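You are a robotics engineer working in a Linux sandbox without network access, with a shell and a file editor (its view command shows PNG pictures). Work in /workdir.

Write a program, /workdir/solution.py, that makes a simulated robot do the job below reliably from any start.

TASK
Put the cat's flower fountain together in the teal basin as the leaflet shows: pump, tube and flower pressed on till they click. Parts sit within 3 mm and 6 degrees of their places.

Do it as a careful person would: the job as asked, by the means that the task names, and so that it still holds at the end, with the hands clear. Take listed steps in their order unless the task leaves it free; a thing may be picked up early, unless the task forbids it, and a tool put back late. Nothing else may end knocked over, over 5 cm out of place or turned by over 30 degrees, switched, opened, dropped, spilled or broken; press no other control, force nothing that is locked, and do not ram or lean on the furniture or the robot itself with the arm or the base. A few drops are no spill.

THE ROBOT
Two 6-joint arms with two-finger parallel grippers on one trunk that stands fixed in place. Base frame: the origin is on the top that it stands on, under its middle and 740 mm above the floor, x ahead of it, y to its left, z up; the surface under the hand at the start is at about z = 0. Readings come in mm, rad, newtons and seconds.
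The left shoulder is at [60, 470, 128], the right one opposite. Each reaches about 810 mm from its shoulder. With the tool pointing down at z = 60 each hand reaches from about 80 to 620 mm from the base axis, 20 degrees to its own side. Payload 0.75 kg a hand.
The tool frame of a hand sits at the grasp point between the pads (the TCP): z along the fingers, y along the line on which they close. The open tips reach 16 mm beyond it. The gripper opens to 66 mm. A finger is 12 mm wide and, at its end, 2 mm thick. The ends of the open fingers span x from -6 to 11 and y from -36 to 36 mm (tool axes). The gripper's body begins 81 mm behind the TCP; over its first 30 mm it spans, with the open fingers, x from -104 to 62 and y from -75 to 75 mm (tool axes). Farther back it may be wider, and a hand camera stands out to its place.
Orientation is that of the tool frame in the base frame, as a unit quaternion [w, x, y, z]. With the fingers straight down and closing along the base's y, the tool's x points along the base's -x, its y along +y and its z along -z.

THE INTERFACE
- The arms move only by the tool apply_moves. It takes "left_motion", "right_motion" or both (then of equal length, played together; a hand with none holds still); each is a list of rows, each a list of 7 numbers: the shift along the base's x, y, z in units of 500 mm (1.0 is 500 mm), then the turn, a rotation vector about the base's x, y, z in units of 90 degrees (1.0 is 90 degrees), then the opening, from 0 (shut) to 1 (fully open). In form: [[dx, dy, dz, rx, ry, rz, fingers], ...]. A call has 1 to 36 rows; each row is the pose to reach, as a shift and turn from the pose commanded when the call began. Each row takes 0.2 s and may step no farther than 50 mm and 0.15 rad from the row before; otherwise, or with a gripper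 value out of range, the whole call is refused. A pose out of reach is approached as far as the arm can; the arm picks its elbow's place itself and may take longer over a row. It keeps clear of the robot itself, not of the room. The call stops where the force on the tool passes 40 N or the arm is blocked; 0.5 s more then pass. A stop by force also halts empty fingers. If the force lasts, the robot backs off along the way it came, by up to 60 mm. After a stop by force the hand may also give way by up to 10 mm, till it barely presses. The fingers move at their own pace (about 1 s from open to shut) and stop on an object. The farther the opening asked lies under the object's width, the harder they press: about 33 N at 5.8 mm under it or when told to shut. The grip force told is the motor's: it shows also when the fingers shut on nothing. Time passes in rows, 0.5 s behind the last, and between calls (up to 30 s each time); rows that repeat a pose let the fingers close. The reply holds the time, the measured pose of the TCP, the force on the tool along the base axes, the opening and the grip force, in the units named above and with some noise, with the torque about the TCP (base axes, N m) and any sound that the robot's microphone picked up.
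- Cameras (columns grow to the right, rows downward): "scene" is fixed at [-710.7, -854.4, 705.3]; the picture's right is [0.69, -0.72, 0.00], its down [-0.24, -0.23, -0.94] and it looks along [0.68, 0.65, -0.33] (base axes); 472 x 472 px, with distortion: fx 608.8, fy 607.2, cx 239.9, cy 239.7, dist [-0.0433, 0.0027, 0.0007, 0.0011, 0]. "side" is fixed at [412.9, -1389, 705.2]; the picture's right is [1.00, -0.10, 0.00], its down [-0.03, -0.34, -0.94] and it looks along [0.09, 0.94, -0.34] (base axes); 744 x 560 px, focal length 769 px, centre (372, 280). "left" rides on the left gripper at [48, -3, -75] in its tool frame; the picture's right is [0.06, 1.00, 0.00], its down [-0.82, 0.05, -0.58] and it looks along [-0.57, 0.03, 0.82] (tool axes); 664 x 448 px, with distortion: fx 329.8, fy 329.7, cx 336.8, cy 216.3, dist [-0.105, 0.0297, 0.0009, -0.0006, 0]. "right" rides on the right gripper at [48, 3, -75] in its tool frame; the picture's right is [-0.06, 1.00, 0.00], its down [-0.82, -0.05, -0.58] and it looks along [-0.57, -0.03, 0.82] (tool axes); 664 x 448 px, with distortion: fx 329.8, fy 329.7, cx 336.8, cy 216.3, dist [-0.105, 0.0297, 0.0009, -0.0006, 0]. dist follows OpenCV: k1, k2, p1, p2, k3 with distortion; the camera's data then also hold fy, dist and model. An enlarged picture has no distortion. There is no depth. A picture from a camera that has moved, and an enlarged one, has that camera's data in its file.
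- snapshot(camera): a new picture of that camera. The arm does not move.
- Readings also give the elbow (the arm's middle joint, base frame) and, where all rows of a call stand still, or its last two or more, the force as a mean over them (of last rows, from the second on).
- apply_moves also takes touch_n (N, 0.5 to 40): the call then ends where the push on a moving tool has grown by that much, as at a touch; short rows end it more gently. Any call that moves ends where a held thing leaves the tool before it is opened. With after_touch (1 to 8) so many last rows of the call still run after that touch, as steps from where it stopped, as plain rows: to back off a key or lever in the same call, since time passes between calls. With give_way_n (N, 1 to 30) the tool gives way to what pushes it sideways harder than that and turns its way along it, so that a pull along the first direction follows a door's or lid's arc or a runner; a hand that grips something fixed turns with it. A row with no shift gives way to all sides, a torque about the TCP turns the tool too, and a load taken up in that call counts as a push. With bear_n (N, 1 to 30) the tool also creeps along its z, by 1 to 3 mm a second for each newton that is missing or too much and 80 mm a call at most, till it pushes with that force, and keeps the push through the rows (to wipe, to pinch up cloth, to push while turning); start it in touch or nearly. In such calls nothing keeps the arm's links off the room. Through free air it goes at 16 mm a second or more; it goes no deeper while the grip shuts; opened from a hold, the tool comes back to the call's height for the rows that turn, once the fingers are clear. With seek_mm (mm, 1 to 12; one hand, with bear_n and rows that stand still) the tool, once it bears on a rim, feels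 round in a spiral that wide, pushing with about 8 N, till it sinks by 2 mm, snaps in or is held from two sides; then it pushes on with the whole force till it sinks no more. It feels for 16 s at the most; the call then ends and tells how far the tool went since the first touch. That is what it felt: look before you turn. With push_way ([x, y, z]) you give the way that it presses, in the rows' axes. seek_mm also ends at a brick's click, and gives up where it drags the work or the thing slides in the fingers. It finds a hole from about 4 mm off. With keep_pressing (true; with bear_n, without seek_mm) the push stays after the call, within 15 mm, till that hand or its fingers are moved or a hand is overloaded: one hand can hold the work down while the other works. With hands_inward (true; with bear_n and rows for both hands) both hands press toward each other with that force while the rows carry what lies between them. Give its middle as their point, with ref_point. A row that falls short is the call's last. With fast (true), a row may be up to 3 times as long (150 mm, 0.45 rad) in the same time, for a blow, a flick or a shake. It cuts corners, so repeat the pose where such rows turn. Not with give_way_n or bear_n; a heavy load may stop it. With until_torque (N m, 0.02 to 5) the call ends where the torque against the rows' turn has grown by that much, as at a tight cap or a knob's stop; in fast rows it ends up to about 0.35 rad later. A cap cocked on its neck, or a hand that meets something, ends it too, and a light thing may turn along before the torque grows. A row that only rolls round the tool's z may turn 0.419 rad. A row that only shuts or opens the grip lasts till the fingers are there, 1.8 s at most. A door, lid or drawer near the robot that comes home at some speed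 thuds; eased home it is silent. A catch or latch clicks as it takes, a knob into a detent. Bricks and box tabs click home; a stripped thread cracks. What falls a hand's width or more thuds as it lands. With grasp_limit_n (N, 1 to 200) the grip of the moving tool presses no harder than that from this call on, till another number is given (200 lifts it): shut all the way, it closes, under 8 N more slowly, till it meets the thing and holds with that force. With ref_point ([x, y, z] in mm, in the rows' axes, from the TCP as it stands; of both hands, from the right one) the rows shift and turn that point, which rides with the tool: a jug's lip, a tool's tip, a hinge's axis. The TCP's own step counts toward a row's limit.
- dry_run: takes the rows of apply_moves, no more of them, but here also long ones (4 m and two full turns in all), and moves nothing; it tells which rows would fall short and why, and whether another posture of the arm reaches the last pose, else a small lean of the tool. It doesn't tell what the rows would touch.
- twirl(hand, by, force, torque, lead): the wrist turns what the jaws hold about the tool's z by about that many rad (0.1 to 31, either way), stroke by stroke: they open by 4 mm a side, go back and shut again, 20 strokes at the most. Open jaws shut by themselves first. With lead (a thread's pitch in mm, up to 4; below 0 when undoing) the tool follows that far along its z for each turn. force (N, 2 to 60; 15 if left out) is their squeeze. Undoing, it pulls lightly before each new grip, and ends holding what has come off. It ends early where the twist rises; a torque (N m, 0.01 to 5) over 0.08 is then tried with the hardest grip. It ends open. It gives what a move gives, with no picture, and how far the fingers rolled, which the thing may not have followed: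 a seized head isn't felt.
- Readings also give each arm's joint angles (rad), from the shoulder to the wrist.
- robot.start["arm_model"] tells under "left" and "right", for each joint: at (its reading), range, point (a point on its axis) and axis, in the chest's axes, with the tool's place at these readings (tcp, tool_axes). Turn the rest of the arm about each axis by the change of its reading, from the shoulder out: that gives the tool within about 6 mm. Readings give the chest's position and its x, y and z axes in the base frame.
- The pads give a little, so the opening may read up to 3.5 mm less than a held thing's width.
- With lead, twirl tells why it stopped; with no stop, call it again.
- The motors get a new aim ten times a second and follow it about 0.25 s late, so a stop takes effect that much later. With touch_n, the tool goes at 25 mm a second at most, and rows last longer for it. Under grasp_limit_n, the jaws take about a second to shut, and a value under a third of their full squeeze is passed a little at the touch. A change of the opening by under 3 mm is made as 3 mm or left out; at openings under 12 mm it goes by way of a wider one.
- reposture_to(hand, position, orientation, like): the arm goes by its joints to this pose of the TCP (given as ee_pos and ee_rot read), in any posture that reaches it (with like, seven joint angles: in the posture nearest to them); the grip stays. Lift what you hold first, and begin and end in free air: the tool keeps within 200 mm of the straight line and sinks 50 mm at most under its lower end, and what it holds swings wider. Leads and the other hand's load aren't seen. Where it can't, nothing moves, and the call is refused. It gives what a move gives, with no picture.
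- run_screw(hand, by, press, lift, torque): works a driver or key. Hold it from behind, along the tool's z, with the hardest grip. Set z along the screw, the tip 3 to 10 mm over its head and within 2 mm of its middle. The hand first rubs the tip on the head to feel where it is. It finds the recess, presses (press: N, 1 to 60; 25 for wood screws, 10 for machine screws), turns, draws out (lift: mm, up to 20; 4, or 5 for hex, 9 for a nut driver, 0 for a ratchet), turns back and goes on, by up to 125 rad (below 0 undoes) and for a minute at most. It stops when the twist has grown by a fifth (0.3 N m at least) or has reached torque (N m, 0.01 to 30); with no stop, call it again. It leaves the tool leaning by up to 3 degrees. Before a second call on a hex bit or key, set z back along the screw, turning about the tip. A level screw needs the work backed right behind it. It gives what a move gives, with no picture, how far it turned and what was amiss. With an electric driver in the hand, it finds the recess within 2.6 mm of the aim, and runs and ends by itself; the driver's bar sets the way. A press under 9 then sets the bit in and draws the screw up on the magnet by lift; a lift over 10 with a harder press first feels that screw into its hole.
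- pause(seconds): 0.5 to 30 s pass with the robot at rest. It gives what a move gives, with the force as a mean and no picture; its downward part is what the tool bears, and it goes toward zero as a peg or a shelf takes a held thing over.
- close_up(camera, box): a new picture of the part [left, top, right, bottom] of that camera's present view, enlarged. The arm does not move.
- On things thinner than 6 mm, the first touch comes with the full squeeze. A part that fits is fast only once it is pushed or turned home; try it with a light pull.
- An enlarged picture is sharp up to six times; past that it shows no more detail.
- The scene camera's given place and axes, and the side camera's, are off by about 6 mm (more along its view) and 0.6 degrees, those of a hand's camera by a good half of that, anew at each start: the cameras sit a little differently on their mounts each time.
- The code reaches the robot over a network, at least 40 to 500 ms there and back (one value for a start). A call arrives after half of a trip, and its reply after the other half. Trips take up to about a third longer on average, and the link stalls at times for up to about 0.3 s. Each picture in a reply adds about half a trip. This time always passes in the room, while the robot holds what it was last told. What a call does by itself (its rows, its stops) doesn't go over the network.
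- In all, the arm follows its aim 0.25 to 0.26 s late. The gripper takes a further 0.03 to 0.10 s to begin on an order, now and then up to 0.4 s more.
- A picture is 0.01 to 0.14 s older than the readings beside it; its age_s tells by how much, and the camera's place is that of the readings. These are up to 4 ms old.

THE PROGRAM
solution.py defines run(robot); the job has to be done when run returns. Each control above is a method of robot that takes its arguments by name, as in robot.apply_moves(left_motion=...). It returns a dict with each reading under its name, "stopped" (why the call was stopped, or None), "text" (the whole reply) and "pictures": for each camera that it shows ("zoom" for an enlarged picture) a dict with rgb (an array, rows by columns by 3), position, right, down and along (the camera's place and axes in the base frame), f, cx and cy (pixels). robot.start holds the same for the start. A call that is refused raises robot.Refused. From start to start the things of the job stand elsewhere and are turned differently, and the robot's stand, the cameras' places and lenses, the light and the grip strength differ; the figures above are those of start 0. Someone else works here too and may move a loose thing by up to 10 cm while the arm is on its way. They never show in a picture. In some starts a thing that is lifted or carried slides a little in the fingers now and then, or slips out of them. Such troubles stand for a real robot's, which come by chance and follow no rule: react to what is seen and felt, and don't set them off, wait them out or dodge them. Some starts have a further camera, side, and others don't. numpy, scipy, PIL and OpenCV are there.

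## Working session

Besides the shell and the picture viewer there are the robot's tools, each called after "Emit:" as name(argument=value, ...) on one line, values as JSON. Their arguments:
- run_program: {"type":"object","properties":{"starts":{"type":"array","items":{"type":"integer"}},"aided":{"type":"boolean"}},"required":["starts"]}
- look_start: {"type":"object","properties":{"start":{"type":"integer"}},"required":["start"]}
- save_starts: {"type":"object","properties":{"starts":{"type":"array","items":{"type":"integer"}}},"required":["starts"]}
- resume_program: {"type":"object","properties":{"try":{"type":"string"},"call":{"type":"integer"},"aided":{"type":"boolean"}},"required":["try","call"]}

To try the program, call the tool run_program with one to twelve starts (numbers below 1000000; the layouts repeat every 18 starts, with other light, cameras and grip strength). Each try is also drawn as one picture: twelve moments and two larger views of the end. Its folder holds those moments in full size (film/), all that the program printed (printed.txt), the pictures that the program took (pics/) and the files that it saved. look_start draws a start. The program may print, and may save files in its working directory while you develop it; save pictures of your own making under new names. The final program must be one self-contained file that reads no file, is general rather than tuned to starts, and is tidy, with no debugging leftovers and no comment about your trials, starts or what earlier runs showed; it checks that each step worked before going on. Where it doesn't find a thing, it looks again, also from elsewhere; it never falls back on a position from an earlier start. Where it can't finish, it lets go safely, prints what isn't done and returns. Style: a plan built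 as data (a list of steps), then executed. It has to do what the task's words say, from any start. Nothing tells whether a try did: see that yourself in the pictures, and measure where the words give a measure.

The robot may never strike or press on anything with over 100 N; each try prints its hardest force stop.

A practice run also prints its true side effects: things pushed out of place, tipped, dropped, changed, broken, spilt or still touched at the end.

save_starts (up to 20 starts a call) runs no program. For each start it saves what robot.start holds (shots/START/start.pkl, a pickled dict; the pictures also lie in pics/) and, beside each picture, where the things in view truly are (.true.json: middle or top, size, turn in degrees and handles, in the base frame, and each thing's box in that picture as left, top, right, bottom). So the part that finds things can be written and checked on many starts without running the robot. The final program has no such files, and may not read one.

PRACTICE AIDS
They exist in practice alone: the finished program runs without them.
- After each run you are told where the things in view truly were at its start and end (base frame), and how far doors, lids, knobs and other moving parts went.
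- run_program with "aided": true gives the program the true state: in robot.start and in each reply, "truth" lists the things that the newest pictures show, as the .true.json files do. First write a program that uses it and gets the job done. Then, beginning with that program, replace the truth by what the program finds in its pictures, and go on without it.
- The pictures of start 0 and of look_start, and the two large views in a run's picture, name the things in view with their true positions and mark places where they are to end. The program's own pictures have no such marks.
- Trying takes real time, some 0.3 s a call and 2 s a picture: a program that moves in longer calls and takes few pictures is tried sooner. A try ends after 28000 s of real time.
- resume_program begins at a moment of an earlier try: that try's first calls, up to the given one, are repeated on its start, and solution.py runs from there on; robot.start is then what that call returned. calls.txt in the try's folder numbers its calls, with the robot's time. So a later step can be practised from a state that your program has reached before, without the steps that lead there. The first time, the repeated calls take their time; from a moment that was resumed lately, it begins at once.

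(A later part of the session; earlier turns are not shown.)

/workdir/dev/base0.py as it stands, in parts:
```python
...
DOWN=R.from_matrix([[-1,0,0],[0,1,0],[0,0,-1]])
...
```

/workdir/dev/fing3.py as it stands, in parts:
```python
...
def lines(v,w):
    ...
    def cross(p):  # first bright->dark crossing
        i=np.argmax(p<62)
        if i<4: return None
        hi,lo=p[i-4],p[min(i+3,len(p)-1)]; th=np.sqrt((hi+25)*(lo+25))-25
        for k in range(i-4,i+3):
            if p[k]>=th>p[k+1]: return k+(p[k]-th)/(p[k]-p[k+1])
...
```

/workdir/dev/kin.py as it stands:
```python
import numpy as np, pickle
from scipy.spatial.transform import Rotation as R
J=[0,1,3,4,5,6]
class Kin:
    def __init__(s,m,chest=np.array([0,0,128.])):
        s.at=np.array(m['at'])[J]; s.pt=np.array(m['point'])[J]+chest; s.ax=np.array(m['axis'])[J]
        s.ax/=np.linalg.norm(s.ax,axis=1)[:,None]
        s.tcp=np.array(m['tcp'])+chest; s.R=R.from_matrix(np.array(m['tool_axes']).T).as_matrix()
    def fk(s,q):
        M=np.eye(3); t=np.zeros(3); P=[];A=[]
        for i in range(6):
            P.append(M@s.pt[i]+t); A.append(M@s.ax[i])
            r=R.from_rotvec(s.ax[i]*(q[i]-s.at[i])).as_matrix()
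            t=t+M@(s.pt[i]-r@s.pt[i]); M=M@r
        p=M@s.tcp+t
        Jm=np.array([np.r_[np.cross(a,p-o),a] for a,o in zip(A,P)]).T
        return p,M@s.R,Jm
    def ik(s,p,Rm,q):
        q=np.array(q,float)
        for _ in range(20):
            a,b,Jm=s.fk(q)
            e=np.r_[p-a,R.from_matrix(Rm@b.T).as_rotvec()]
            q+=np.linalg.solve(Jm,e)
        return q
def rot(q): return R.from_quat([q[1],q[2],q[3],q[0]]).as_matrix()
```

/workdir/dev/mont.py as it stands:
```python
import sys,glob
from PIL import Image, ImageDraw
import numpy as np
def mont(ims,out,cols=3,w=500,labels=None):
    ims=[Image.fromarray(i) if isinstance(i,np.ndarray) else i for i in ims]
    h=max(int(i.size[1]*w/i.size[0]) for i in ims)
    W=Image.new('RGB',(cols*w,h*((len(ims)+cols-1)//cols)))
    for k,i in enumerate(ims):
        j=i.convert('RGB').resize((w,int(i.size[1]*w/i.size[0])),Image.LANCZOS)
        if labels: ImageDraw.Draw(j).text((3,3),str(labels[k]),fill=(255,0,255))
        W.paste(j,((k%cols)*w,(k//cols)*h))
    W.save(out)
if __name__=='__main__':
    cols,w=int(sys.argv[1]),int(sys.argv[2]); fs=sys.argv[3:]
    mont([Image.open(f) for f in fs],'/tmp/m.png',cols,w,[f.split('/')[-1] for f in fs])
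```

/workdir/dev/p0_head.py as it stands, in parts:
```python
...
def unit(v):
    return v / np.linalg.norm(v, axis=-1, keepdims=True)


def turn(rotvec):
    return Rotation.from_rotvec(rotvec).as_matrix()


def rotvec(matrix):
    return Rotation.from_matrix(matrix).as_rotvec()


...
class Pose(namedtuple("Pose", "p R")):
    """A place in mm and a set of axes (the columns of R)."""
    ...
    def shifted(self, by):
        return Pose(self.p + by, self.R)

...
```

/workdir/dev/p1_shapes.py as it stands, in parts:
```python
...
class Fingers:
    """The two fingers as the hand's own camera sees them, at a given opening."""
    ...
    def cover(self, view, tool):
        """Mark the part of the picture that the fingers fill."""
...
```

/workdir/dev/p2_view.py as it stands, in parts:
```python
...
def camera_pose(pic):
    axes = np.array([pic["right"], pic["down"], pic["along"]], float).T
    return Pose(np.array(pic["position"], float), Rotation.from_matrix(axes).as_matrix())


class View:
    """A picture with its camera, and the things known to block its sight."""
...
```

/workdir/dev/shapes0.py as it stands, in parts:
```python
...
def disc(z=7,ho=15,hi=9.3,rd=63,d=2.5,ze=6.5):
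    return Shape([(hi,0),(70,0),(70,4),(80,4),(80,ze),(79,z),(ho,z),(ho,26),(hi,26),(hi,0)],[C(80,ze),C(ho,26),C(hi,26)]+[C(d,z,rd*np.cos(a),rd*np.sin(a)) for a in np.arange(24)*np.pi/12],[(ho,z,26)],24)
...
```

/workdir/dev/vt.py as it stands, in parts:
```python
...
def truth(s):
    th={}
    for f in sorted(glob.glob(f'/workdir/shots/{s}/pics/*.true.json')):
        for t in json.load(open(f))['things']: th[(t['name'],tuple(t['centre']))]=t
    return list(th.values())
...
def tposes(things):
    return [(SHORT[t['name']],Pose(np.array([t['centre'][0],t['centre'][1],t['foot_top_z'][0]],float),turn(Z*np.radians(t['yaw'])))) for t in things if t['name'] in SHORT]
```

View /tmp/m1.png

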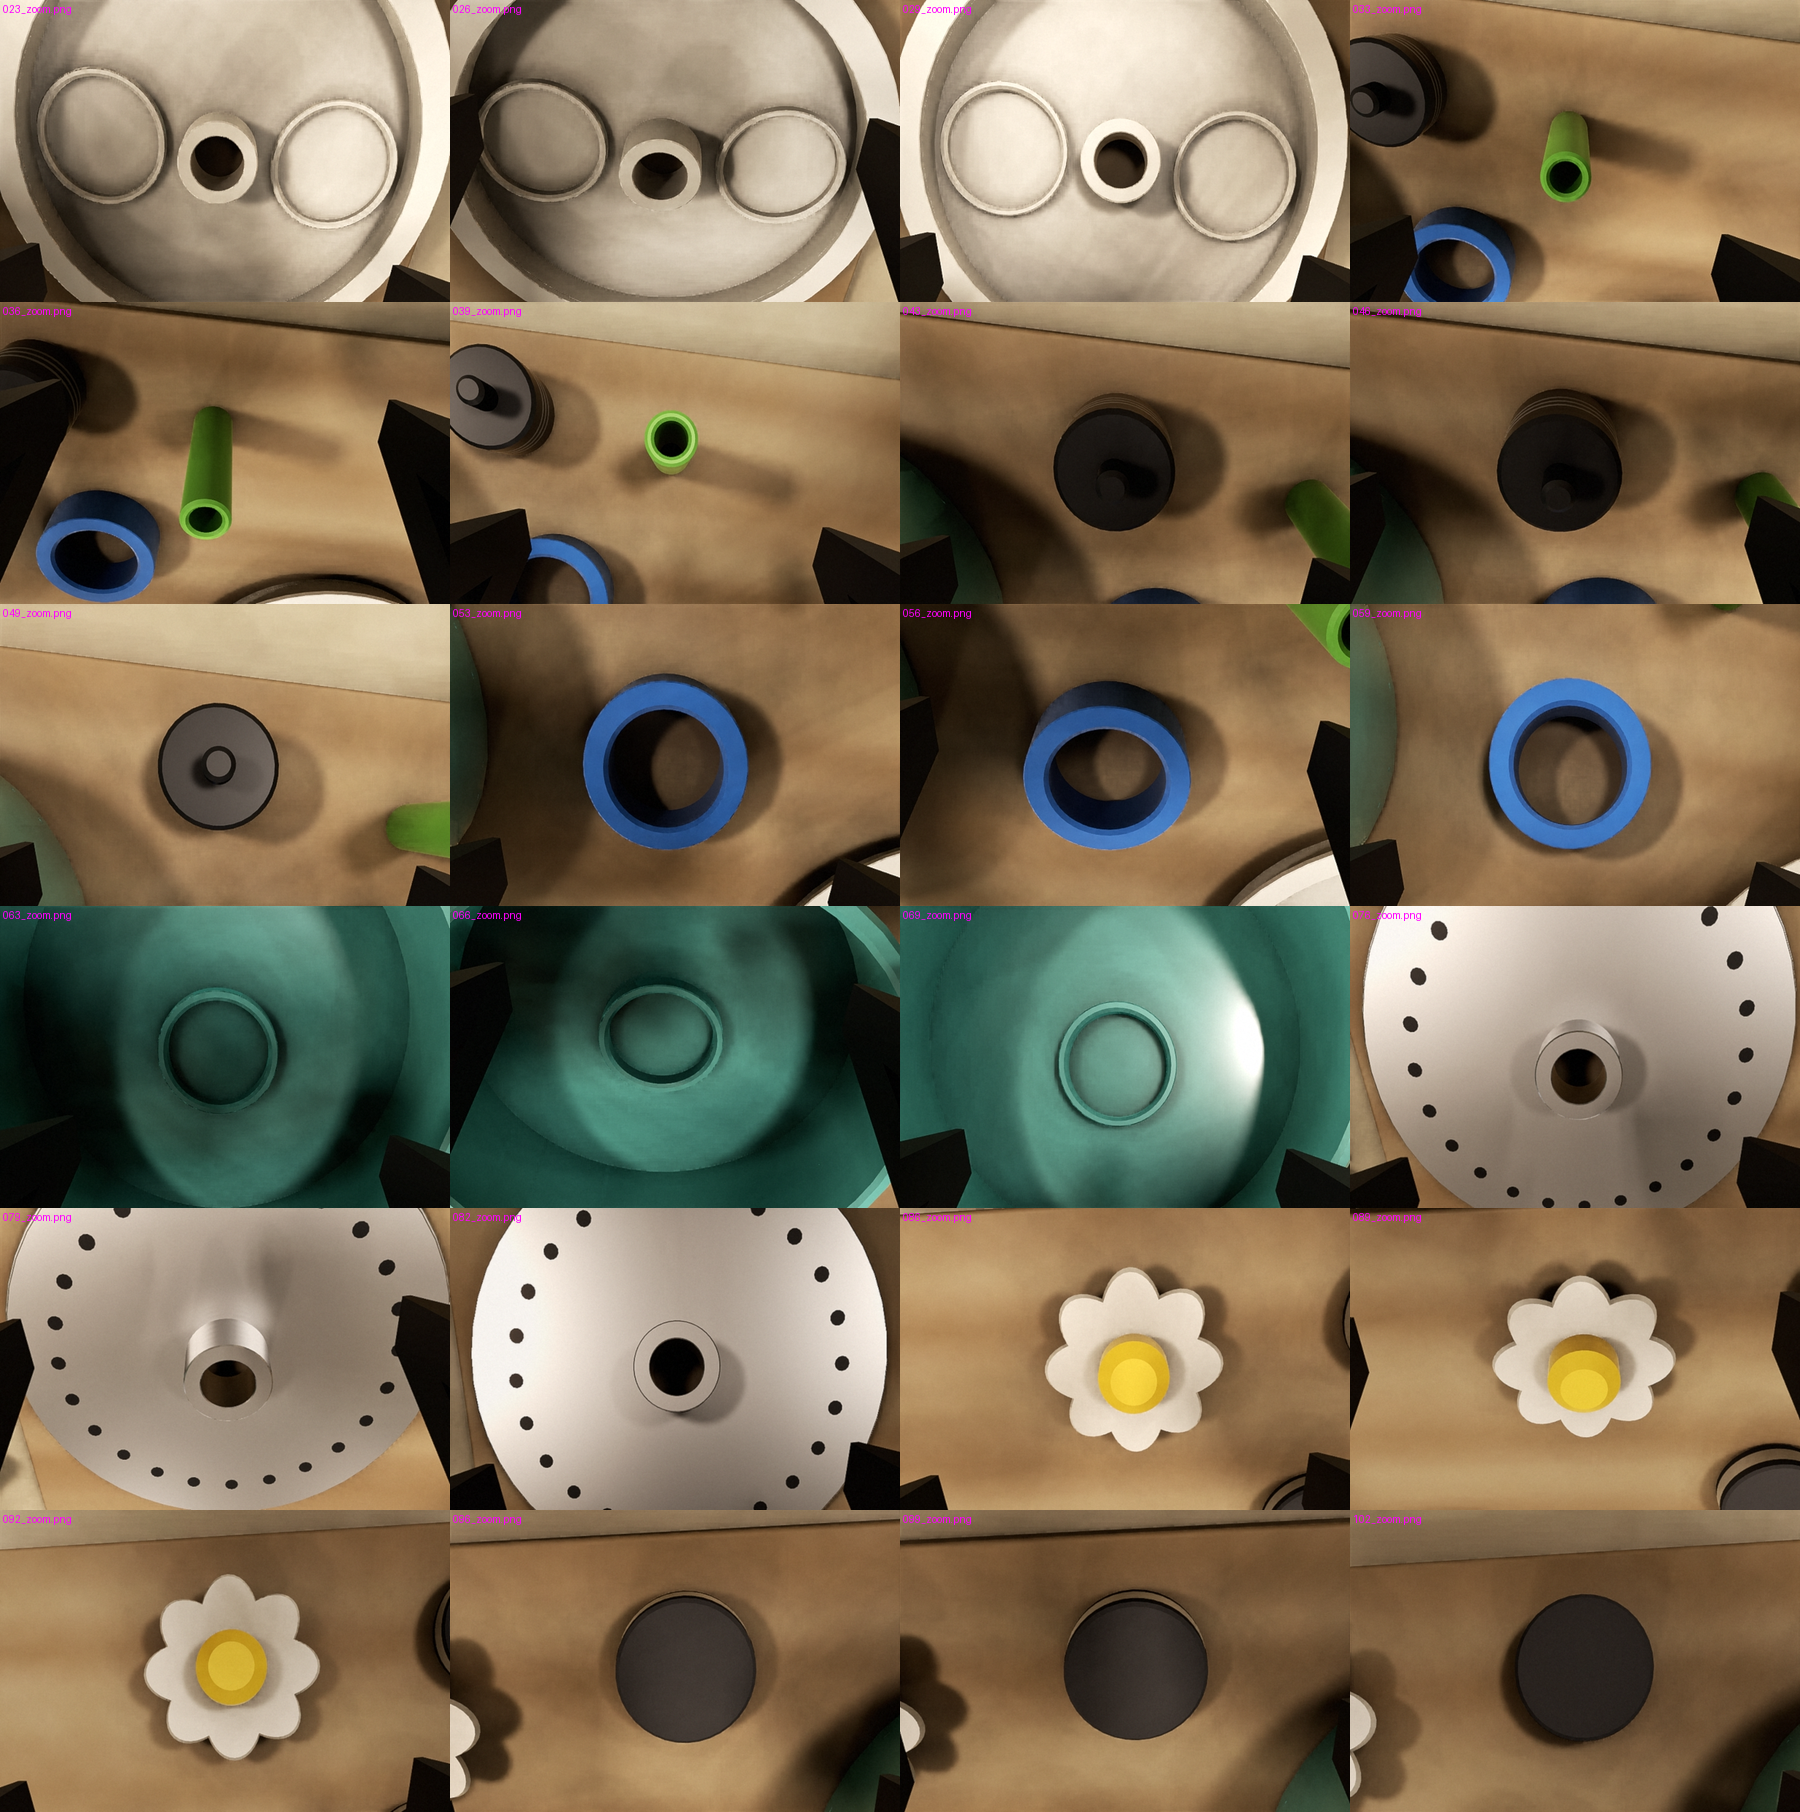

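```bash
cd /workdir/dev && cat > an6.py <<'E'
from vt import *
from kin import *
st=pickle.load(open('/workdir/shots/0/start.pkl','rb'))
for h in ('left','right'):
    m=st['arm_model'][h]
    for k,v in m.items(): print(h,k,np.round(v,3).tolist())
print([k for k in st])
for s in range(18):
    st=pickle.load(open(f'/workdir/shots/{s}/start.pkl','rb'))
    T=dict(tposes(truth(s))); b=T['basin'].p
    sh={h:np.array(st['arm_model'][h]['point'][0])+st['chest position'] for h in('left','right')}
    print(s,b,st['chest position'],sh['left'],sh['right'],'dist L %.0f R %.0f'%tuple(np.hypot(*(b-sh[h])[:2]) for h in sh), st['left_ee_pos'],st['right_ee_pos'],list(st['pictures']))
st=pickle.load(open('/workdir/shots/0/start.pkl','rb'))
K=Kin(st['arm_model']['left'])
log=pickle.load(open('/workdir/runs/003_start0/log.pkl','rb'))
prev=None
for t,r,c in log:
    if t!='move': continue
    q=np.array(r['left_joint angles'])[J]
    qc=K.ik(c['left'][0],c['left'][1],q)
    if prev is not None and np.abs(qc-prev).max()>1e-3: print(c['left'][0].round(0),'dq',np.degrees(qc-prev).round(1),'lag',np.degrees(qc-q).round(2))
    prev=qc
E
python3 an6.py
```

```text
left at [0.9, 0.263, 0.0, 1.222, 0.001, 1.678, 0.894]
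left range [[-3.054, 3.054], [-1.815, 1.222], [0.0, 0.0], [0.035, 3.107], [-3.054, 3.054], [-1.833, 2.199], [-3.054, 3.054]]
left point [[60.0, 470.0, -48.0], [60.0, 470.0, 0.0], [60.0, 470.0, 0.0], [144.2, 363.9, 274.2], [268.1, 207.8, 291.4], [330.1, 129.8, 299.9], [328.6, 131.5, 195.2]]
left axis [[0.0, 0.0, -1.0], [0.783, 0.622, 0.0], [0.0, 0.0, 0.0], [0.783, 0.622, 0.0], [-0.62, 0.78, -0.086], [0.783, 0.622, -0.001], [0.014, -0.016, 1.0]]Traceback (most recent call last):
  File "/workdir/dev/an6.py", line 6, in <module>
    for k,v in m.items(): print(h,k,np.round(v,3).tolist())
                                    ~~~~~~~~^^^^^
    return _wrapfunc(a, 'round', decimals=decimals, out=out)
    return _wrapit(obj, method, *args, **kwds)
    result = getattr(arr, method)(*args, **kwds)
numpy._core._exceptions._UFuncOutputCastingError: Cannot cast ufunc 'multiply' output from dtype('float64') to dtype('bool') with casting rule 'same_kind'
```

```bash
cd /workdir/dev && sed -i 's/np.round(v,3).tolist()/v/' an6.py && python3 an6.py
```

```text
left at [0.89972, 0.26302, 0.0, 1.22208, 0.0014, 1.67813, 0.89396]
left range [[-3.05433, 3.05433], [-1.81514, 1.22173], [0.0, 0.0], [0.03491, 3.10669], [-3.05433, 3.05433], [-1.8326, 2.19911], [-3.05433, 3.05433]]
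left point [[60.0, 470.0, -48.0], [60.0, 470.0, 0.0], [60.0, 470.0, 0.0], [144.2, 363.9, 274.2], [268.1, 207.8, 291.4], [330.1, 129.8, 299.9], [328.6, 131.5, 195.2]]
left axis [[0.0, 0.0, -1.0], [0.7832, 0.6218, 0.0], [0.0, 0.0, 0.0], [0.7832, 0.6218, 0.0], [-0.6195, 0.7803, -0.0856], [0.7833, 0.6217, -0.0013], [0.0145, -0.0161, 0.9998]]
left slides [False, False, False, False, False, False, False]
left tcp [327.3, 133.0, 100.2]
left tool_axes [[-0.9999, 0.005, 0.0138], [0.0052, 0.9999, 0.016], [-0.0137, 0.0161, -0.9998]]
right at [0.89448, 0.22218, 0.0, 1.27985, 0.00192, 1.66033, 0.88453]
right range [[-3.05433, 3.05433], [-1.81514, 1.22173], [0.0, 0.0], [0.03491, 3.10669], [-3.05433, 3.05433], [-1.8326, 2.19911], [-3.05433, 3.05433]]
right point [[60.0, -470.0, -48.0], [60.0, -470.0, 0.0], [60.0, -470.0, 0.0], [137.7, -373.1, 279.5], [262.6, -217.5, 293.3], [325.1, -139.7, 300.1], [323.6, -141.3, 195.4]]
right axis [[0.0, 0.0, 1.0], [-0.7799, 0.6259, 0.0], [0.0, 0.0, 0.0], [-0.7799, 0.6259, 0.0], [0.6245, 0.778, 0.0687], [-0.7799, 0.6258, 0.0019], [-0.0145, -0.015, -0.9998]]
right slides [False, False, False, False, False, False, False]
right tcp [322.3, -142.7, 100.4]
right tool_axes [[-0.9999, -0.0092, 0.0139], [-0.0094, 0.9998, -0.0148], [-0.0137, -0.015, -0.9998]]
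['stopped', 'text', 'time_s', 'left_ee_pos', 'left_ee_rot', 'left_contact_force', 'left_torque', 'left_width', 'left_finger_force', 'left_joint angles', 'left_elbow', 'right_ee_pos', 'right_ee_rot', 'right_contact_force', 'right_torque', 'right_width', 'right_finger_force', 'right_joint angles', 'right_elbow', 'chest position', 'chest axes', 'pictures', 'arm_model']
0 [254. -19.   8.] [-0.1, 0.1, 127.9] [ 59.9 470.1  79.9] [  59.9 -469.9   79.9] dist L 526 R 491 [327.2, 132.9, 228.2] [322.3, -142.6, 228.5] ['scene', 'right', 'left', 'side']
1 [217.  13.   8.] [-0.2, 0.0, 128.1] [ 59.8 470.   80.1] [  59.8 -470.    80.1] dist L 483 R 508 [309.5, 170.2, 228.6] [332.7, -113.2, 227.6] ['scene', 'right', 'left', 'side']
2 [236.  54.   8.] [0.1, 0.2, 128.1] [ 60.1 470.2  80.1] [  60.1 -469.8   80.1] dist L 452 R 553 [343.2, 239.0, 264.2] [350.4, -35.2, 226.6] ['scene', 'right', 'left', 'side']
3 [274. -33.   8.] [-0.1, 0.2, 128.0] [ 59.9 470.2  80. ] [  59.9 -469.8   80. ] dist L 547 R 486 [341.5, 86.9, 227.3] [305.7, -177.4, 292.7] ['scene', 'right', 'left', 'side']
4 [269.  17.   8.] [-0.2, -0.2, 127.9] [ 59.8 469.8  79.9] [  59.8 -470.2   79.9] dist L 499 R 530 [315.9, 159.4, 228.9] [341.3, -84.7, 227.7] ['scene', 'right', 'left', 'side']
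5 [271.  17.   8.] [0.1, -0.2, 128.1] [ 60.1 469.8  80.1] [  60.1 -470.2   80.1] dist L 500 R 531 [319.9, 150.0, 228.4] [325.7, -134.2, 227.9] ['scene', 'right', 'left', 'side']
6 [226.  13.   8.] [0.2, 0.1, 128.2] [ 60.2 470.1  80.2] [  60.2 -469.9   80.2] dist L 486 R 511 [304.5, 180.9, 287.2] [336.8, -101.0, 227.9] ['scene', 'right', 'left', 'side']
7 [267.  14.   8.] [-0.2, 0.1, 128.0] [ 59.8 470.1  80. ] [  59.8 -469.9   80. ] dist L 501 R 526 [354.7, 222.0, 229.1] [340.8, -86.4, 227.6] ['scene', 'right', 'left', 'side']
8 [265. -25.   8.] [-0.1, -0.1, 128.1] [ 59.9 469.9  80.1] [  59.9 -470.1   80.1] dist L 536 R 490 [331.4, 123.5, 267.7] [318.7, -150.7, 229.0] ['scene', 'right', 'left', 'side']
9 [270.  15.   8.] [-0.0, -0.1, 128.1] [ 60.  469.9  80.1] [  60.  -470.1   80.1] dist L 501 R 529 [306.0, 178.6, 268.1] [327.0, -131.0, 228.1] ['scene', 'right', 'left', 'side']
10 [251.   9.   8.] [-0.0, 0.1, 127.9] [ 60.  470.1  79.9] [  60.  -469.9   79.9] dist L 499 R 516 [318.1, 154.0, 228.7] [324.6, -137.4, 228.0] ['scene', 'right', 'left', 'side']
11 [265.  22.   8.] [0.0, 0.1, 128.0] [ 60.  470.1  80. ] [  60.  -469.9   80. ] dist L 493 R 533 [301.1, 186.0, 289.0] [338.6, -94.3, 227.7] ['scene', 'right', 'left', 'side']
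12 [271. -13.   8.] [0.1, 0.0, 128.2] [ 60.1 470.   80.2] [  60.1 -470.    80.2] dist L 527 R 503 [328.9, 128.8, 228.1] [314.7, -159.4, 228.8] ['scene', 'right', 'left', 'side']
13 [260.   9.   8.] [0.0, -0.1, 128.0] [ 60.  469.9  80. ] [  60.  -470.1   80. ] dist L 502 R 519 [313.6, 163.3, 228.8] [276.8, -78.6, 259.7] ['scene', 'right', 'left', 'side']
14 [248.  10.   8.] [0.0, -0.1, 128.0] [ 60.  469.9  80. ] [  60.  -470.1   80. ] dist L 497 R 516 [355.0, 220.0, 228.6] [275.2, -83.9, 279.0] ['scene', 'right', 'left', 'side']
15 [260.  14.   8.] [-0.1, -0.0, 128.1] [ 59.9 470.   80.1] [  59.9 -470.    80.1] dist L 498 R 524 [363.1, 206.6, 228.5] [336.7, -99.9, 227.7] ['scene', 'right', 'left', 'side']
16 [212.  41.   8.] [-0.2, -0.1, 128.0] [ 59.8 469.9  80. ] [  59.8 -470.1   80. ] dist L 455 R 533 [299.6, 189.1, 250.9] [350.1, -35.6, 229.2] ['scene', 'right', 'left', 'side']
17 [231.  47.   8.] [-0.1, -0.2, 128.1] [ 59.9 469.8  80.1] [  59.9 -470.2   80.1] dist L 456 R 545 [325.0, 264.1, 256.6] [343.9, -71.9, 226.7] ['scene', 'right', 'left', 'side']
[194. 111. 260.] dq [ 18.  -10.    7.7  -0.    1.2  18.3] lag [-0.27 -0.87  0.66  0.16  0.2  -0.13]
[194.  41. 260.] dq [  3.1  14.8 -20.9   0.    6.1   3.1] lag [ 0.05  0.2  -0.23  0.22  0.01  0.19]
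[194. -19. 260.] dq [  2.   25.6 -45.2   0.   19.6   2. ] lag [ 0.18  2.79 -5.46  0.34  2.66  0.34]
[194. -19. 200.] dq [  0.  -12.9  36.3  -0.  -23.3  -0. ] lag [ 0.18 -1.32  0.71  0.45 -0.26  0.32]
[224. -19. 150.] dq [-3.2  1.2  7.6 -0.  -8.8 -3.2] lag [-0.17  0.25 -0.13  0.45  0.27 -0.21]
[254. -19. 120.] dq [-3.1  2.9  0.7 -0.  -3.6 -3.1] lag [-0.35  0.72 -0.65  0.33  0.56 -0.39]
[254. -19.  90.] dq [-0.   0.7  4.5  0.  -5.2 -0. ] lag [-0.35  0.9  -0.94  0.33  0.72 -0.28]
[254. -19.  60.] dq [-0.   1.3  3.5  0.  -4.8 -0. ] lag [-0.35  1.33 -1.71  0.33  1.01 -0.29]
[254. -19.  90.] dq [ 0.  -1.3 -3.5 -0.   4.8  0. ] lag [-0.35 -0.07 -2.66  0.33  1.35 -0.28]
[254. -19. 120.] dq [ 0.  -0.7 -4.5 -0.   5.2  0. ] lag [-0.23 -0.26 -2.6   0.33  1.24 -0.22]
[254.  21. 150.] dq [ -1.7  -9.4  10.2  -0.   -0.8 -46.7] lag [-0.18 -1.19  0.24 -0.55 -0.   -0.42]
[254.  41. 170.] dq [ -1.   -4.3   3.1  -0.    1.2 -46. ] lag [ 0.29 -1.61  1.15 -1.33 -1.01  0.03]
[254. 161. 170.] dq [-14.5 -30.5  42.8  14.3 -27.4 -20. ] lag [ 0.71 -0.87  1.34 -0.93 -2.39  0.64]
[314. 101. 260.] dq [ -3.7  41.6 -75.2   8.   64.  101.9] lag [-0.32  0.27 -0.33  0.21  0.52 -0.23]
[194. 211. 200.] dq [ 15.2 -46.4  71.9 -22.2 -40.9   5. ] lag [ 0.12 -0.06  0.66 -0.07 -0.32  0.3 ]
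[274. 181. 150.] dq [-9.2 14.3 -6.1 -0.  -8.2 -9.2] lag [-0.22  1.61 -1.71  0.04  0.22 -0.16]
[275. 181. 150.] dq [-0.1  0.1 -0.1 -0.   0.  -0.1] lag [-0.23  1.03 -1.04  0.21 -0.16 -0.11]
[276. 181. 150.] dq [-0.1  0.1 -0.1 -0.   0.  -0.1] lag [-0.36  0.91 -0.89  0.21 -0.19 -0.24]
[277. 181. 150.] dq [-0.1  0.1 -0.1 -0.   0.  -0.1] lag [-0.48  0.91 -0.79  0.21 -0.16 -0.25]
[278. 181. 150.] dq [-0.1  0.1 -0.1 -0.   0.  -0.1] lag [-0.27  0.96 -0.82  0.04 -0.08 -0.21]
[279. 181. 150.] dq [-0.1  0.1 -0.1 -0.   0.  -0.1] lag [-0.16  1.07 -0.95 -0.08  0.06 -0.22]
[278. 181. 150.] dq [ 0.1 -0.1  0.1  0.  -0.   0.1] lag [-0.04  0.84 -0.82 -0.08  0.04 -0.09]
[277. 181. 150.] dq [ 0.1 -0.1  0.1  0.  -0.   0.1] lag [ 0.09  0.73 -0.68 -0.08  0.01  0.03]
[276. 181. 150.] dq [ 0.1 -0.1  0.1  0.  -0.   0.1] lag [ 0.22  0.63 -0.54 -0.08 -0.02  0.16]
[275. 181. 150.] dq [ 0.1 -0.1  0.1  0.  -0.   0.1] lag [ 0.34  0.52 -0.41 -0.08 -0.04  0.17]
[274. 181. 150.] dq [ 0.1 -0.1  0.1  0.  -0.   0.1] lag [ 0.47  0.41 -0.28 -0.08 -0.07  0.13]
[273. 181. 150.] dq [ 0.1 -0.1  0.1  0.  -0.   0.1] lag [ 0.31  0.3  -0.14 -0.08  0.02  0.03]
[272. 181. 150.] dq [ 0.1 -0.1  0.1  0.  -0.   0.1] lag [ 0.33  0.31 -0.24 -0.08 -0.01  0.1 ]
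[272. 182. 150.] dq [-0.1 -0.1  0.2 -0.  -0.  -0.1] lag [ 0.23  0.16 -0.06 -0.08 -0.04  0.01]
[272. 183. 150.] dq [-0.1 -0.1  0.2 -0.  -0.  -0.1] lag [ 0.14  0.02  0.01 -0.08 -0.08 -0.09]
[272. 184. 150.] dq [-0.1 -0.1  0.2 -0.  -0.  -0.1] lag [ 0.04  0.04 -0.1  -0.08  0.01 -0.18]
[272. 185. 150.] dq [-0.1 -0.1  0.2 -0.  -0.  -0.1] lag [-0.06  0.01 -0.04 -0.08 -0.03 -0.28]
[272. 186. 150.] dq [-0.1 -0.1  0.2 -0.  -0.  -0.1] lag [-0.15 -0.13  0.14 -0.08 -0.06 -0.38]
[272. 185. 150.] dq [ 0.1  0.1 -0.2  0.   0.   0.1] lag [-0.06  0.01 -0.04 -0.08 -0.03 -0.28]
[272. 184. 150.] dq [ 0.1  0.1 -0.2  0.   0.   0.1] lag [ 0.04  0.16 -0.27 -0.08  0.01 -0.18]
[272. 183. 150.] dq [ 0.1  0.1 -0.2  0.   0.   0.1] lag [ 0.14  0.3  -0.45 -0.08  0.04 -0.09]
[272. 182. 150.] dq [ 0.1  0.1 -0.2  0.   0.   0.1] lag [ 0.23  0.45 -0.63 -0.08  0.07  0.01]
[272. 181. 150.] dq [ 0.1  0.1 -0.2  0.   0.   0.1] lag [ 0.33  0.59 -0.75 -0.08  0.11  0.1 ]
[272. 180. 150.] dq [ 0.1  0.1 -0.2  0.   0.   0.1] lag [ 0.42  0.74 -0.82 -0.08  0.03  0.2 ]
[272. 179. 150.] dq [ 0.1  0.1 -0.2  0.   0.   0.1] lag [ 0.4   0.89 -0.77 -0.08  0.06  0.06]
[272. 179. 151.] dq [ 0.  -0.  -0.1 -0.   0.2  0. ] lag [ 0.34  0.84 -0.91 -0.08  0.13  0.06]
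[272. 179. 152.] dq [ 0.  -0.  -0.1 -0.   0.2  0. ] lag [ 0.34  0.79 -0.77 -0.08  0.03  0.06]
[272. 179. 153.] dq [ 0.  -0.  -0.1 -0.   0.2  0. ] lag [ 0.34  0.75 -0.91 -0.08  0.22  0.06]
[272. 179. 154.] dq [ 0.  -0.  -0.1 -0.   0.2  0. ] lag [ 0.34  0.7  -0.93 -0.08  0.18  0.06]
[272. 179. 155.] dq [ 0.  -0.  -0.1 -0.   0.2  0. ] lag [ 0.34  0.66 -1.07 -0.08  0.19  0.06]
[272. 179. 154.] dq [-0.   0.   0.1  0.  -0.2 -0. ] lag [ 0.34  0.7  -0.93 -0.08  0.    0.06]
[272. 179. 153.] dq [-0.   0.   0.1  0.  -0.2 -0. ] lag [ 0.34  0.75 -0.73 -0.08 -0.18  0.06]
[272. 179. 152.] dq [-0.   0.   0.1  0.  -0.2 -0. ] lag [ 0.34  0.79 -0.59 -0.08 -0.2   0.06]
[272. 179. 151.] dq [-0.   0.   0.1  0.  -0.2 -0. ] lag [ 0.34  0.84 -0.45 -0.08 -0.27  0.06]
[272. 179. 150.] dq [-0.   0.   0.1  0.  -0.2 -0. ] lag [ 0.34  0.89 -0.32 -0.08 -0.17  0.06]
[272. 179. 149.] dq [-0.   0.   0.1  0.  -0.2 -0. ] lag [ 0.34  0.94 -0.18 -0.08 -0.12  0.06]
[272. 179. 148.] dq [-0.   0.   0.1  0.  -0.2 -0. ] lag [ 0.34  0.98 -0.1  -0.08 -0.14  0.06]
[300. 300. 250.] dq [-18.6 -14.3  -3.8  -0.   18.1 -18.6] lag [ 0.18 -0.15  0.02 -0.49 -0.54 -0.04]
```

```bash
cd /workdir/dev
cat > p3_arm.py <<'E'


# ---------------------------------------------------------------- one arm

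JOINTS = [0, 1, 3, 4, 5, 6]   # the entries of the joint readings that are real joints
STIFFNESS = np.array([250.0, 250.0, 300.0, 65.0, 65.0, 65.0])   # of the joints, N m per rad
WIDEST = 66.0


def heading(v):
    return np.arctan2(v[1], v[0])


def facing(yaw, lean=0.0):
    """Tool axes with the camera looking along the yaw and the fingers leaning that way."""
    return turn(Z * yaw) @ turn(-Y * np.radians(lean)) @ DOWN


def between(a, b, stride):
    """Poses from a (left out) to b, in steps of at most stride mm."""
    spin = rotvec(b.R @ a.R.T)
    count = int(max(np.linalg.norm(b.p - a.p) / stride, np.linalg.norm(spin) / 0.12)) + 1
    return [Pose(a.p + (b.p - a.p) * k / count, turn(spin * k / count) @ a.R) for k in range(1, count + 1)]


class Arm:
    """An arm with its hand and camera.

    Its poses are the tool's places as read, with the axes set true by what the camera saw.
    """

    def __init__(self, robot, side, readings):
        self.robot, self.side, self.readings = robot, side, readings
        self.model = robot.start["arm_model"][side]
        self.shoulder = np.add(self.model["point"][1], readings["chest position"])
        self.skew = np.eye(3)   # the turn from the read axes to the true ones, in the arm's plane
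        self.aim = self.read()
        self.opening = WIDEST
        self.lens = robot.start["pictures"][side]
        self.mount = self.listed_mount = self.aim.inv() * camera_pose(self.lens)

    def reading(self, name):
        return np.array(self.readings[f"{self.side}_{name}"], float)

    def read(self):
        w, x, y, z = self.reading("ee_rot")
        return Pose(self.reading("ee_pos"), Rotation.from_quat([x, y, z, w]).as_matrix())

    def plane(self, point):
        """Axes that point away from the shoulder, across the arm and up."""
        return turn(Z * heading(point - self.shoulder))

    def true(self, pose):
        plane = self.plane(pose.p)
        return Pose(pose.p, plane @ self.skew @ plane.T @ pose.R)

    def raw(self, pose):
        plane = self.plane(pose.p)
        return Pose(pose.p, plane @ self.skew.T @ plane.T @ pose.R)

    def correct(self, by):
        """Turn the axes that are taken for true."""
        plane = self.plane(self.tool.p)
        self.skew = plane.T @ by @ plane @ self.skew

    @property
    def tool(self):
        return self.true(self.read())

    @property
    def width(self):
        return float(self.reading("width"))

    def stretch(self, pose):
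        """The distance from the shoulder to the wrist with the tool at that pose."""
        wrist = np.linalg.norm(np.subtract(self.model["tcp"], self.model["point"][5]))
        return np.linalg.norm(pose.at(-wrist * Z) - self.shoulder)

    def jacobian(self):
        """The tool's shift (mm) and turn for each joint's turn, as the arm stands."""
        link, joints = Pose(np.zeros(3), np.eye(3)), []
        for i in JOINTS:
            point, axis = np.array(self.model["point"][i]), unit(np.array(self.model["axis"][i]))
            joints.append((link.at(point), link.R @ axis))
            spin = turn(axis * (self.reading("joint angles")[i] - self.model["at"][i]))
            link = link * Pose(point - spin @ point, spin)
        tcp = link.at(self.model["tcp"])
        return np.array([np.r_[np.cross(axis, tcp - point), axis] for point, axis in joints]).T

    def play(self, poses, **options):
        """Command a row for each pose (read axes). Returns why the arm stopped, or None."""
        for first in range(0, len(poses), 36):
            batch = poses[first:first + 36]
            rows = [np.r_[(pose.p - self.aim.p) / 500, rotvec(pose.R @ self.aim.R.T) * 2 / np.pi,
                          self.opening / WIDEST].tolist() for pose in batch]
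            self.readings.update(self.robot.apply_moves(**{self.side + "_motion": rows}, **options))
            if self.readings["stopped"]:
                self.aim = self.read()
                return self.readings["stopped"]
            self.aim = batch[-1]
        return None

    def move(self, *goals, stride=30.0, **options):
        """Go through the goals in straight lines."""
        poses = [self.aim]
        for goal in goals:
            poses += between(poses[-1], self.raw(goal), stride)
        return self.play(poses[1:], **options)

    def settle(self, goal, within=0.8, tries=4):
        """Come to rest at the goal.

        The joints stick, so each try takes the same run-up from above and makes up for the last miss.
        """
        goal = self.raw(goal)
        for _ in range(tries):
            start = goal.shifted(self.plane(goal.p) @ (-8, 10, 30))
            if self.play(between(self.aim, start, 25) + [start] + between(start, goal, 7)):
                return False
            rest = self.read()
            askew = np.degrees(np.linalg.norm(rotvec(rest.R @ goal.R.T))) > 0.8
            self.aim = Pose(rest.p, rest.R if askew else goal.R)
            miss = rest.p - goal.p
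            if np.hypot(*miss[:2]) < within and abs(miss[2]) < 2 * within and not askew:
                return True
        return False

    def grip(self, opening, **options):
        self.opening = float(np.clip(opening, 0, WIDEST))
        self.play([self.aim] * 3, **options)

    def view(self, pic):
        """The picture with its camera set true and the fingers marked."""
        zoom = camera_pose(pic)
        tool = self.true(self.read())
        view = View(pic, tool * self.mount * (self.read() * self.listed_mount).inv() * zoom)
        Fingers(self.width).cover(view, tool)
        return view

    def look(self):
        return self.view(self.robot.snapshot(camera=self.side)["pictures"][self.side])
E
python3 - <<'E'
import pickle,numpy as np
log=pickle.load(open('/workdir/runs/004_start8/log.pkl','rb'))
n=0
for t,r,c in log[17:27]:
    print(t,[k for k in r if not k.startswith(('left_','right_'))])
    if t=='move': print(r['left_ee_pos'],r['left_ee_rot'],r['text'][:200])
    for k,p in r.get('pictures',{}).items(): print('  ',k,{a:(b if a!='rgb' else b.shape) for a,b in p.items()})
E
```

```text
flower spout ['stopped', 'text', '7.00 times; it has an f, cx and cy of its own', 'truth', 'pictures']
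   zoom {'position': array([ -726.4, -1257.2,  1019.2]), 'right': array([ 0.7972, -0.6037,  0.    ]), 'down': array([-0.2316, -0.3059, -0.9235]), 'along': array([ 0.5575,  0.7362, -0.3837]), 'f': 5385.1, 'cx': -27.0, 'cy': -994.0, 'age_s': 0.07, 'rgb': (560, 744, 3)}
move ['stopped', 'text', 'time_s', "left joints allow a turn about the tool's z of", 'chest position', 'chest axes', 'truth', 'pictures']
[366.6, 250.5, 138.9] [0.003, -0.001, 1.0, -0.007] time_s: 10.5
left_ee_pos: [366.6, 250.5, 138.9]
left_ee_rot: [0.003, -0.001, 1.0, -0.007]
left_contact_force: [0.7, -0.4, 1.4]
left_torque: [-0.01, 0.0, -0.04]
left_width: 66.0
left_finger_force: 0.0

filter dish ['stopped', 'text', 'taken', 'truth', 'pictures']
   left {'position': array([318.3, 248.1, 212.9]), 'right': array([-0.0622,  0.998 , -0.0137]), 'down': array([0.8134, 0.0586, 0.5787]), 'along': array([ 0.5784,  0.0249, -0.8154]), 'f': 329.8, 'cx': 336.8, 'cy': 216.3, 'fy': 329.7, 'dist': array([-0.105 ,  0.0297,  0.0009, -0.0006,  0.    ]), 'model': 'radial', 'age_s': 0.02, 'rgb': (448, 664, 3)}
filter dish ['stopped', 'text', '2.27 times; it has an f, cx and cy of its own', 'truth', 'pictures']
   zoom {'position': array([318.2, 248.1, 212.8]), 'right': array([-0.0622,  0.998 , -0.0135]), 'down': array([0.8135, 0.0584, 0.5785]), 'along': array([ 0.5782,  0.025 , -0.8155]), 'f': 749.2, 'cx': 338.3, 'cy': 522.6, 'age_s': 0.036, 'rgb': (447, 664, 3)}
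move ['stopped', 'text', 'time_s', "left joints allow a turn about the tool's z of", 'chest position', 'chest axes', 'truth', 'pictures']
[317.2, 247.5, 122.3] [-0.003, 0.0, 1.0, -0.003] time_s: 12.2
left_ee_pos: [317.2, 247.5, 122.3]
left_ee_rot: [-0.003, 0.0, 1.0, -0.003]
left_contact_force: [3.4, -2.2, 0.9]
left_torque: [0.01, 0.04, -0.05]
left_width: 66.0
left_finger_force: 0.0
le
filter dish ['stopped', 'text', 'taken', 'truth', 'pictures']
   left {'position': array([269.1, 245.5, 196.6]), 'right': array([-0.0607,  0.9982, -0.0029]), 'down': array([0.8205, 0.0515, 0.5693]), 'along': array([ 0.5685,  0.0322, -0.8222]), 'f': 329.8, 'cx': 336.8, 'cy': 216.3, 'fy': 329.7, 'dist': array([-0.105 ,  0.0297,  0.0009, -0.0006,  0.    ]), 'model': 'radial', 'age_s': 0.041, 'rgb': (448, 664, 3)}
filter dish ['stopped', 'text', '2.54 times; it has an f, cx and cy of its own', 'truth', 'pictures']
   zoom {'position': array([269. , 245.6, 196.5]), 'right': array([-0.0606,  0.9982, -0.0028]), 'down': array([0.8206, 0.0514, 0.5693]), 'along': array([ 0.5684,  0.0322, -0.8222]), 'f': 836.1, 'cx': 349.9, 'cy': 320.7, 'age_s': 0.028, 'rgb': (447, 664, 3)}
move ['stopped', 'text', 'time_s', "left joints allow a turn about the tool's z of", 'chest position', 'chest axes', 'truth', 'pictures']
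[401.7, 249.7, 137.1] [-0.174, -0.004, 0.985, -0.001] time_s: 14.4
left_ee_pos: [401.7, 249.7, 137.1]
left_ee_rot: [-0.174, -0.004, 0.985, -0.001]
left_contact_force: [-3.2, 1.1, -0.7]
left_torque: [0.02, 0.02, 0.0]
left_width: 66.0
left_finger_force: 0.
filter dish ['stopped', 'text', 'taken', 'truth', 'pictures']
   left {'position': array([382.7, 246.5, 224. ]), 'right': array([-0.0642,  0.9977,  0.0197]), 'down': array([0.9642, 0.057 , 0.2591]), 'along': array([ 0.2574,  0.0356, -0.9656]), 'f': 329.8, 'cx': 336.8, 'cy': 216.3, 'fy': 329.7, 'dist': array([-0.105 ,  0.0297,  0.0009, -0.0006,  0.    ]), 'model': 'radial', 'age_s': 0.046, 'rgb': (448, 664, 3)}
filter dish ['stopped', 'text', '2.36 times; it has an f, cx and cy of its own', 'truth', 'pictures']
   zoom {'position': array([382.7, 246.5, 224. ]), 'right': array([-0.0642,  0.9977,  0.0196]), 'down': array([0.9641, 0.057 , 0.2592]), 'along': array([ 0.2574,  0.0356, -0.9656]), 'f': 779.4, 'cx': 343.7, 'cy': 513.7, 'age_s': 0.022, 'rgb': (447, 664, 3)}
```

```bash
cd /workdir/dev && python3 - <<'E'
s=open('p3_arm.py').read()
old=s[s.index("    def view(self, pic):"):]
new='''    def view(self, pic):
        """The picture with its camera set true and the fingers marked."""
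        tool = self.true(camera_pose(pic) * self.listed_mount.inv())
        view = View(pic, tool * self.mount)
        view.tool = tool
        Fingers(self.width).cover(view, tool)
        return view

    def look(self):
        return self.view(self.robot.snapshot(camera=self.side)["pictures"][self.side])
'''
open('p3_arm.py','w').write(s.replace(old,new))
E
cat > logger.py <<'E'


# ---- dev only
import pickle, time


class Logged:
    def __init__(self, robot):
        self.robot, self.start, self.log, self.Refused = robot, robot.start, [], robot.Refused
        self.log.append(("start", {}, robot.start))

    def __getattr__(self, name):
        def call(**kw):
            reply = getattr(self.robot, name)(**kw)
            self.log.append((name, kw, reply))
            return reply
        return call

    def save(self):
        pickle.dump(self.log, open("log.pkl", "wb"))
E
cat > exp4.py <<'E'


def run(robot):
    robot = Logged(robot)
    readings = dict(robot.start)
    arms = [Arm(robot, s, readings) for s in ("left", "right")]
    basin = np.array([t["centre"] for t in robot.start["truth"] if t["name"] == "fountain basin"][0]) * [1, 1, 0]
    def polar(arm, az, r, z, lean=0):
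        az = -np.sign(arm.shoulder[1]) * np.radians(az)
        return Pose(arm.shoulder * [1, 1, 0] + [r * np.cos(az), r * np.sin(az), z], facing(az, lean))
    for arm in arms:
        for az, r in ((52, 430), (52, 290)):
            arm.move(polar(arm, az, r, 260)); arm.look()
        P = arm.plane(basin); yaw = heading(P[:, 0])
        arm.move(Pose(basin + P @ (-190, 0, 170), facing(yaw, 30))); arm.look()
    for arm in arms:
        P = arm.plane(basin); yaw = heading(P[:, 0])
        for off in ((-20, 0, 170), (-20, 60, 150), (0, 0, 120)):
            g = Pose(basin + P @ off, facing(yaw, 15))
            n = len(robot.log)
            ok = arm.settle(g); print(arm.side, off, ok, len(robot.log) - n, (arm.tool.p - g.p).round(1), np.degrees(rotvec(arm.tool.R @ g.R.T)).round(1), arm.stretch(g).round()); arm.look()
        arm.move(Pose(basin + P @ (-190, 0, 170), facing(yaw, 30)))
    robot.save()
E
cat > build.sh <<'E'
#!/bin/bash
# build.sh [extra files]: concatenates the parts (and dev extras) into solution.py
cd /workdir/dev && cat p[0-9]_*.py "$@" > ../solution.py
E
chmod +x build.sh && ./build.sh logger.py exp4.py && python3 -c "import ast;ast.parse(open('../solution.py').read())"
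```

```text
(no output)
```

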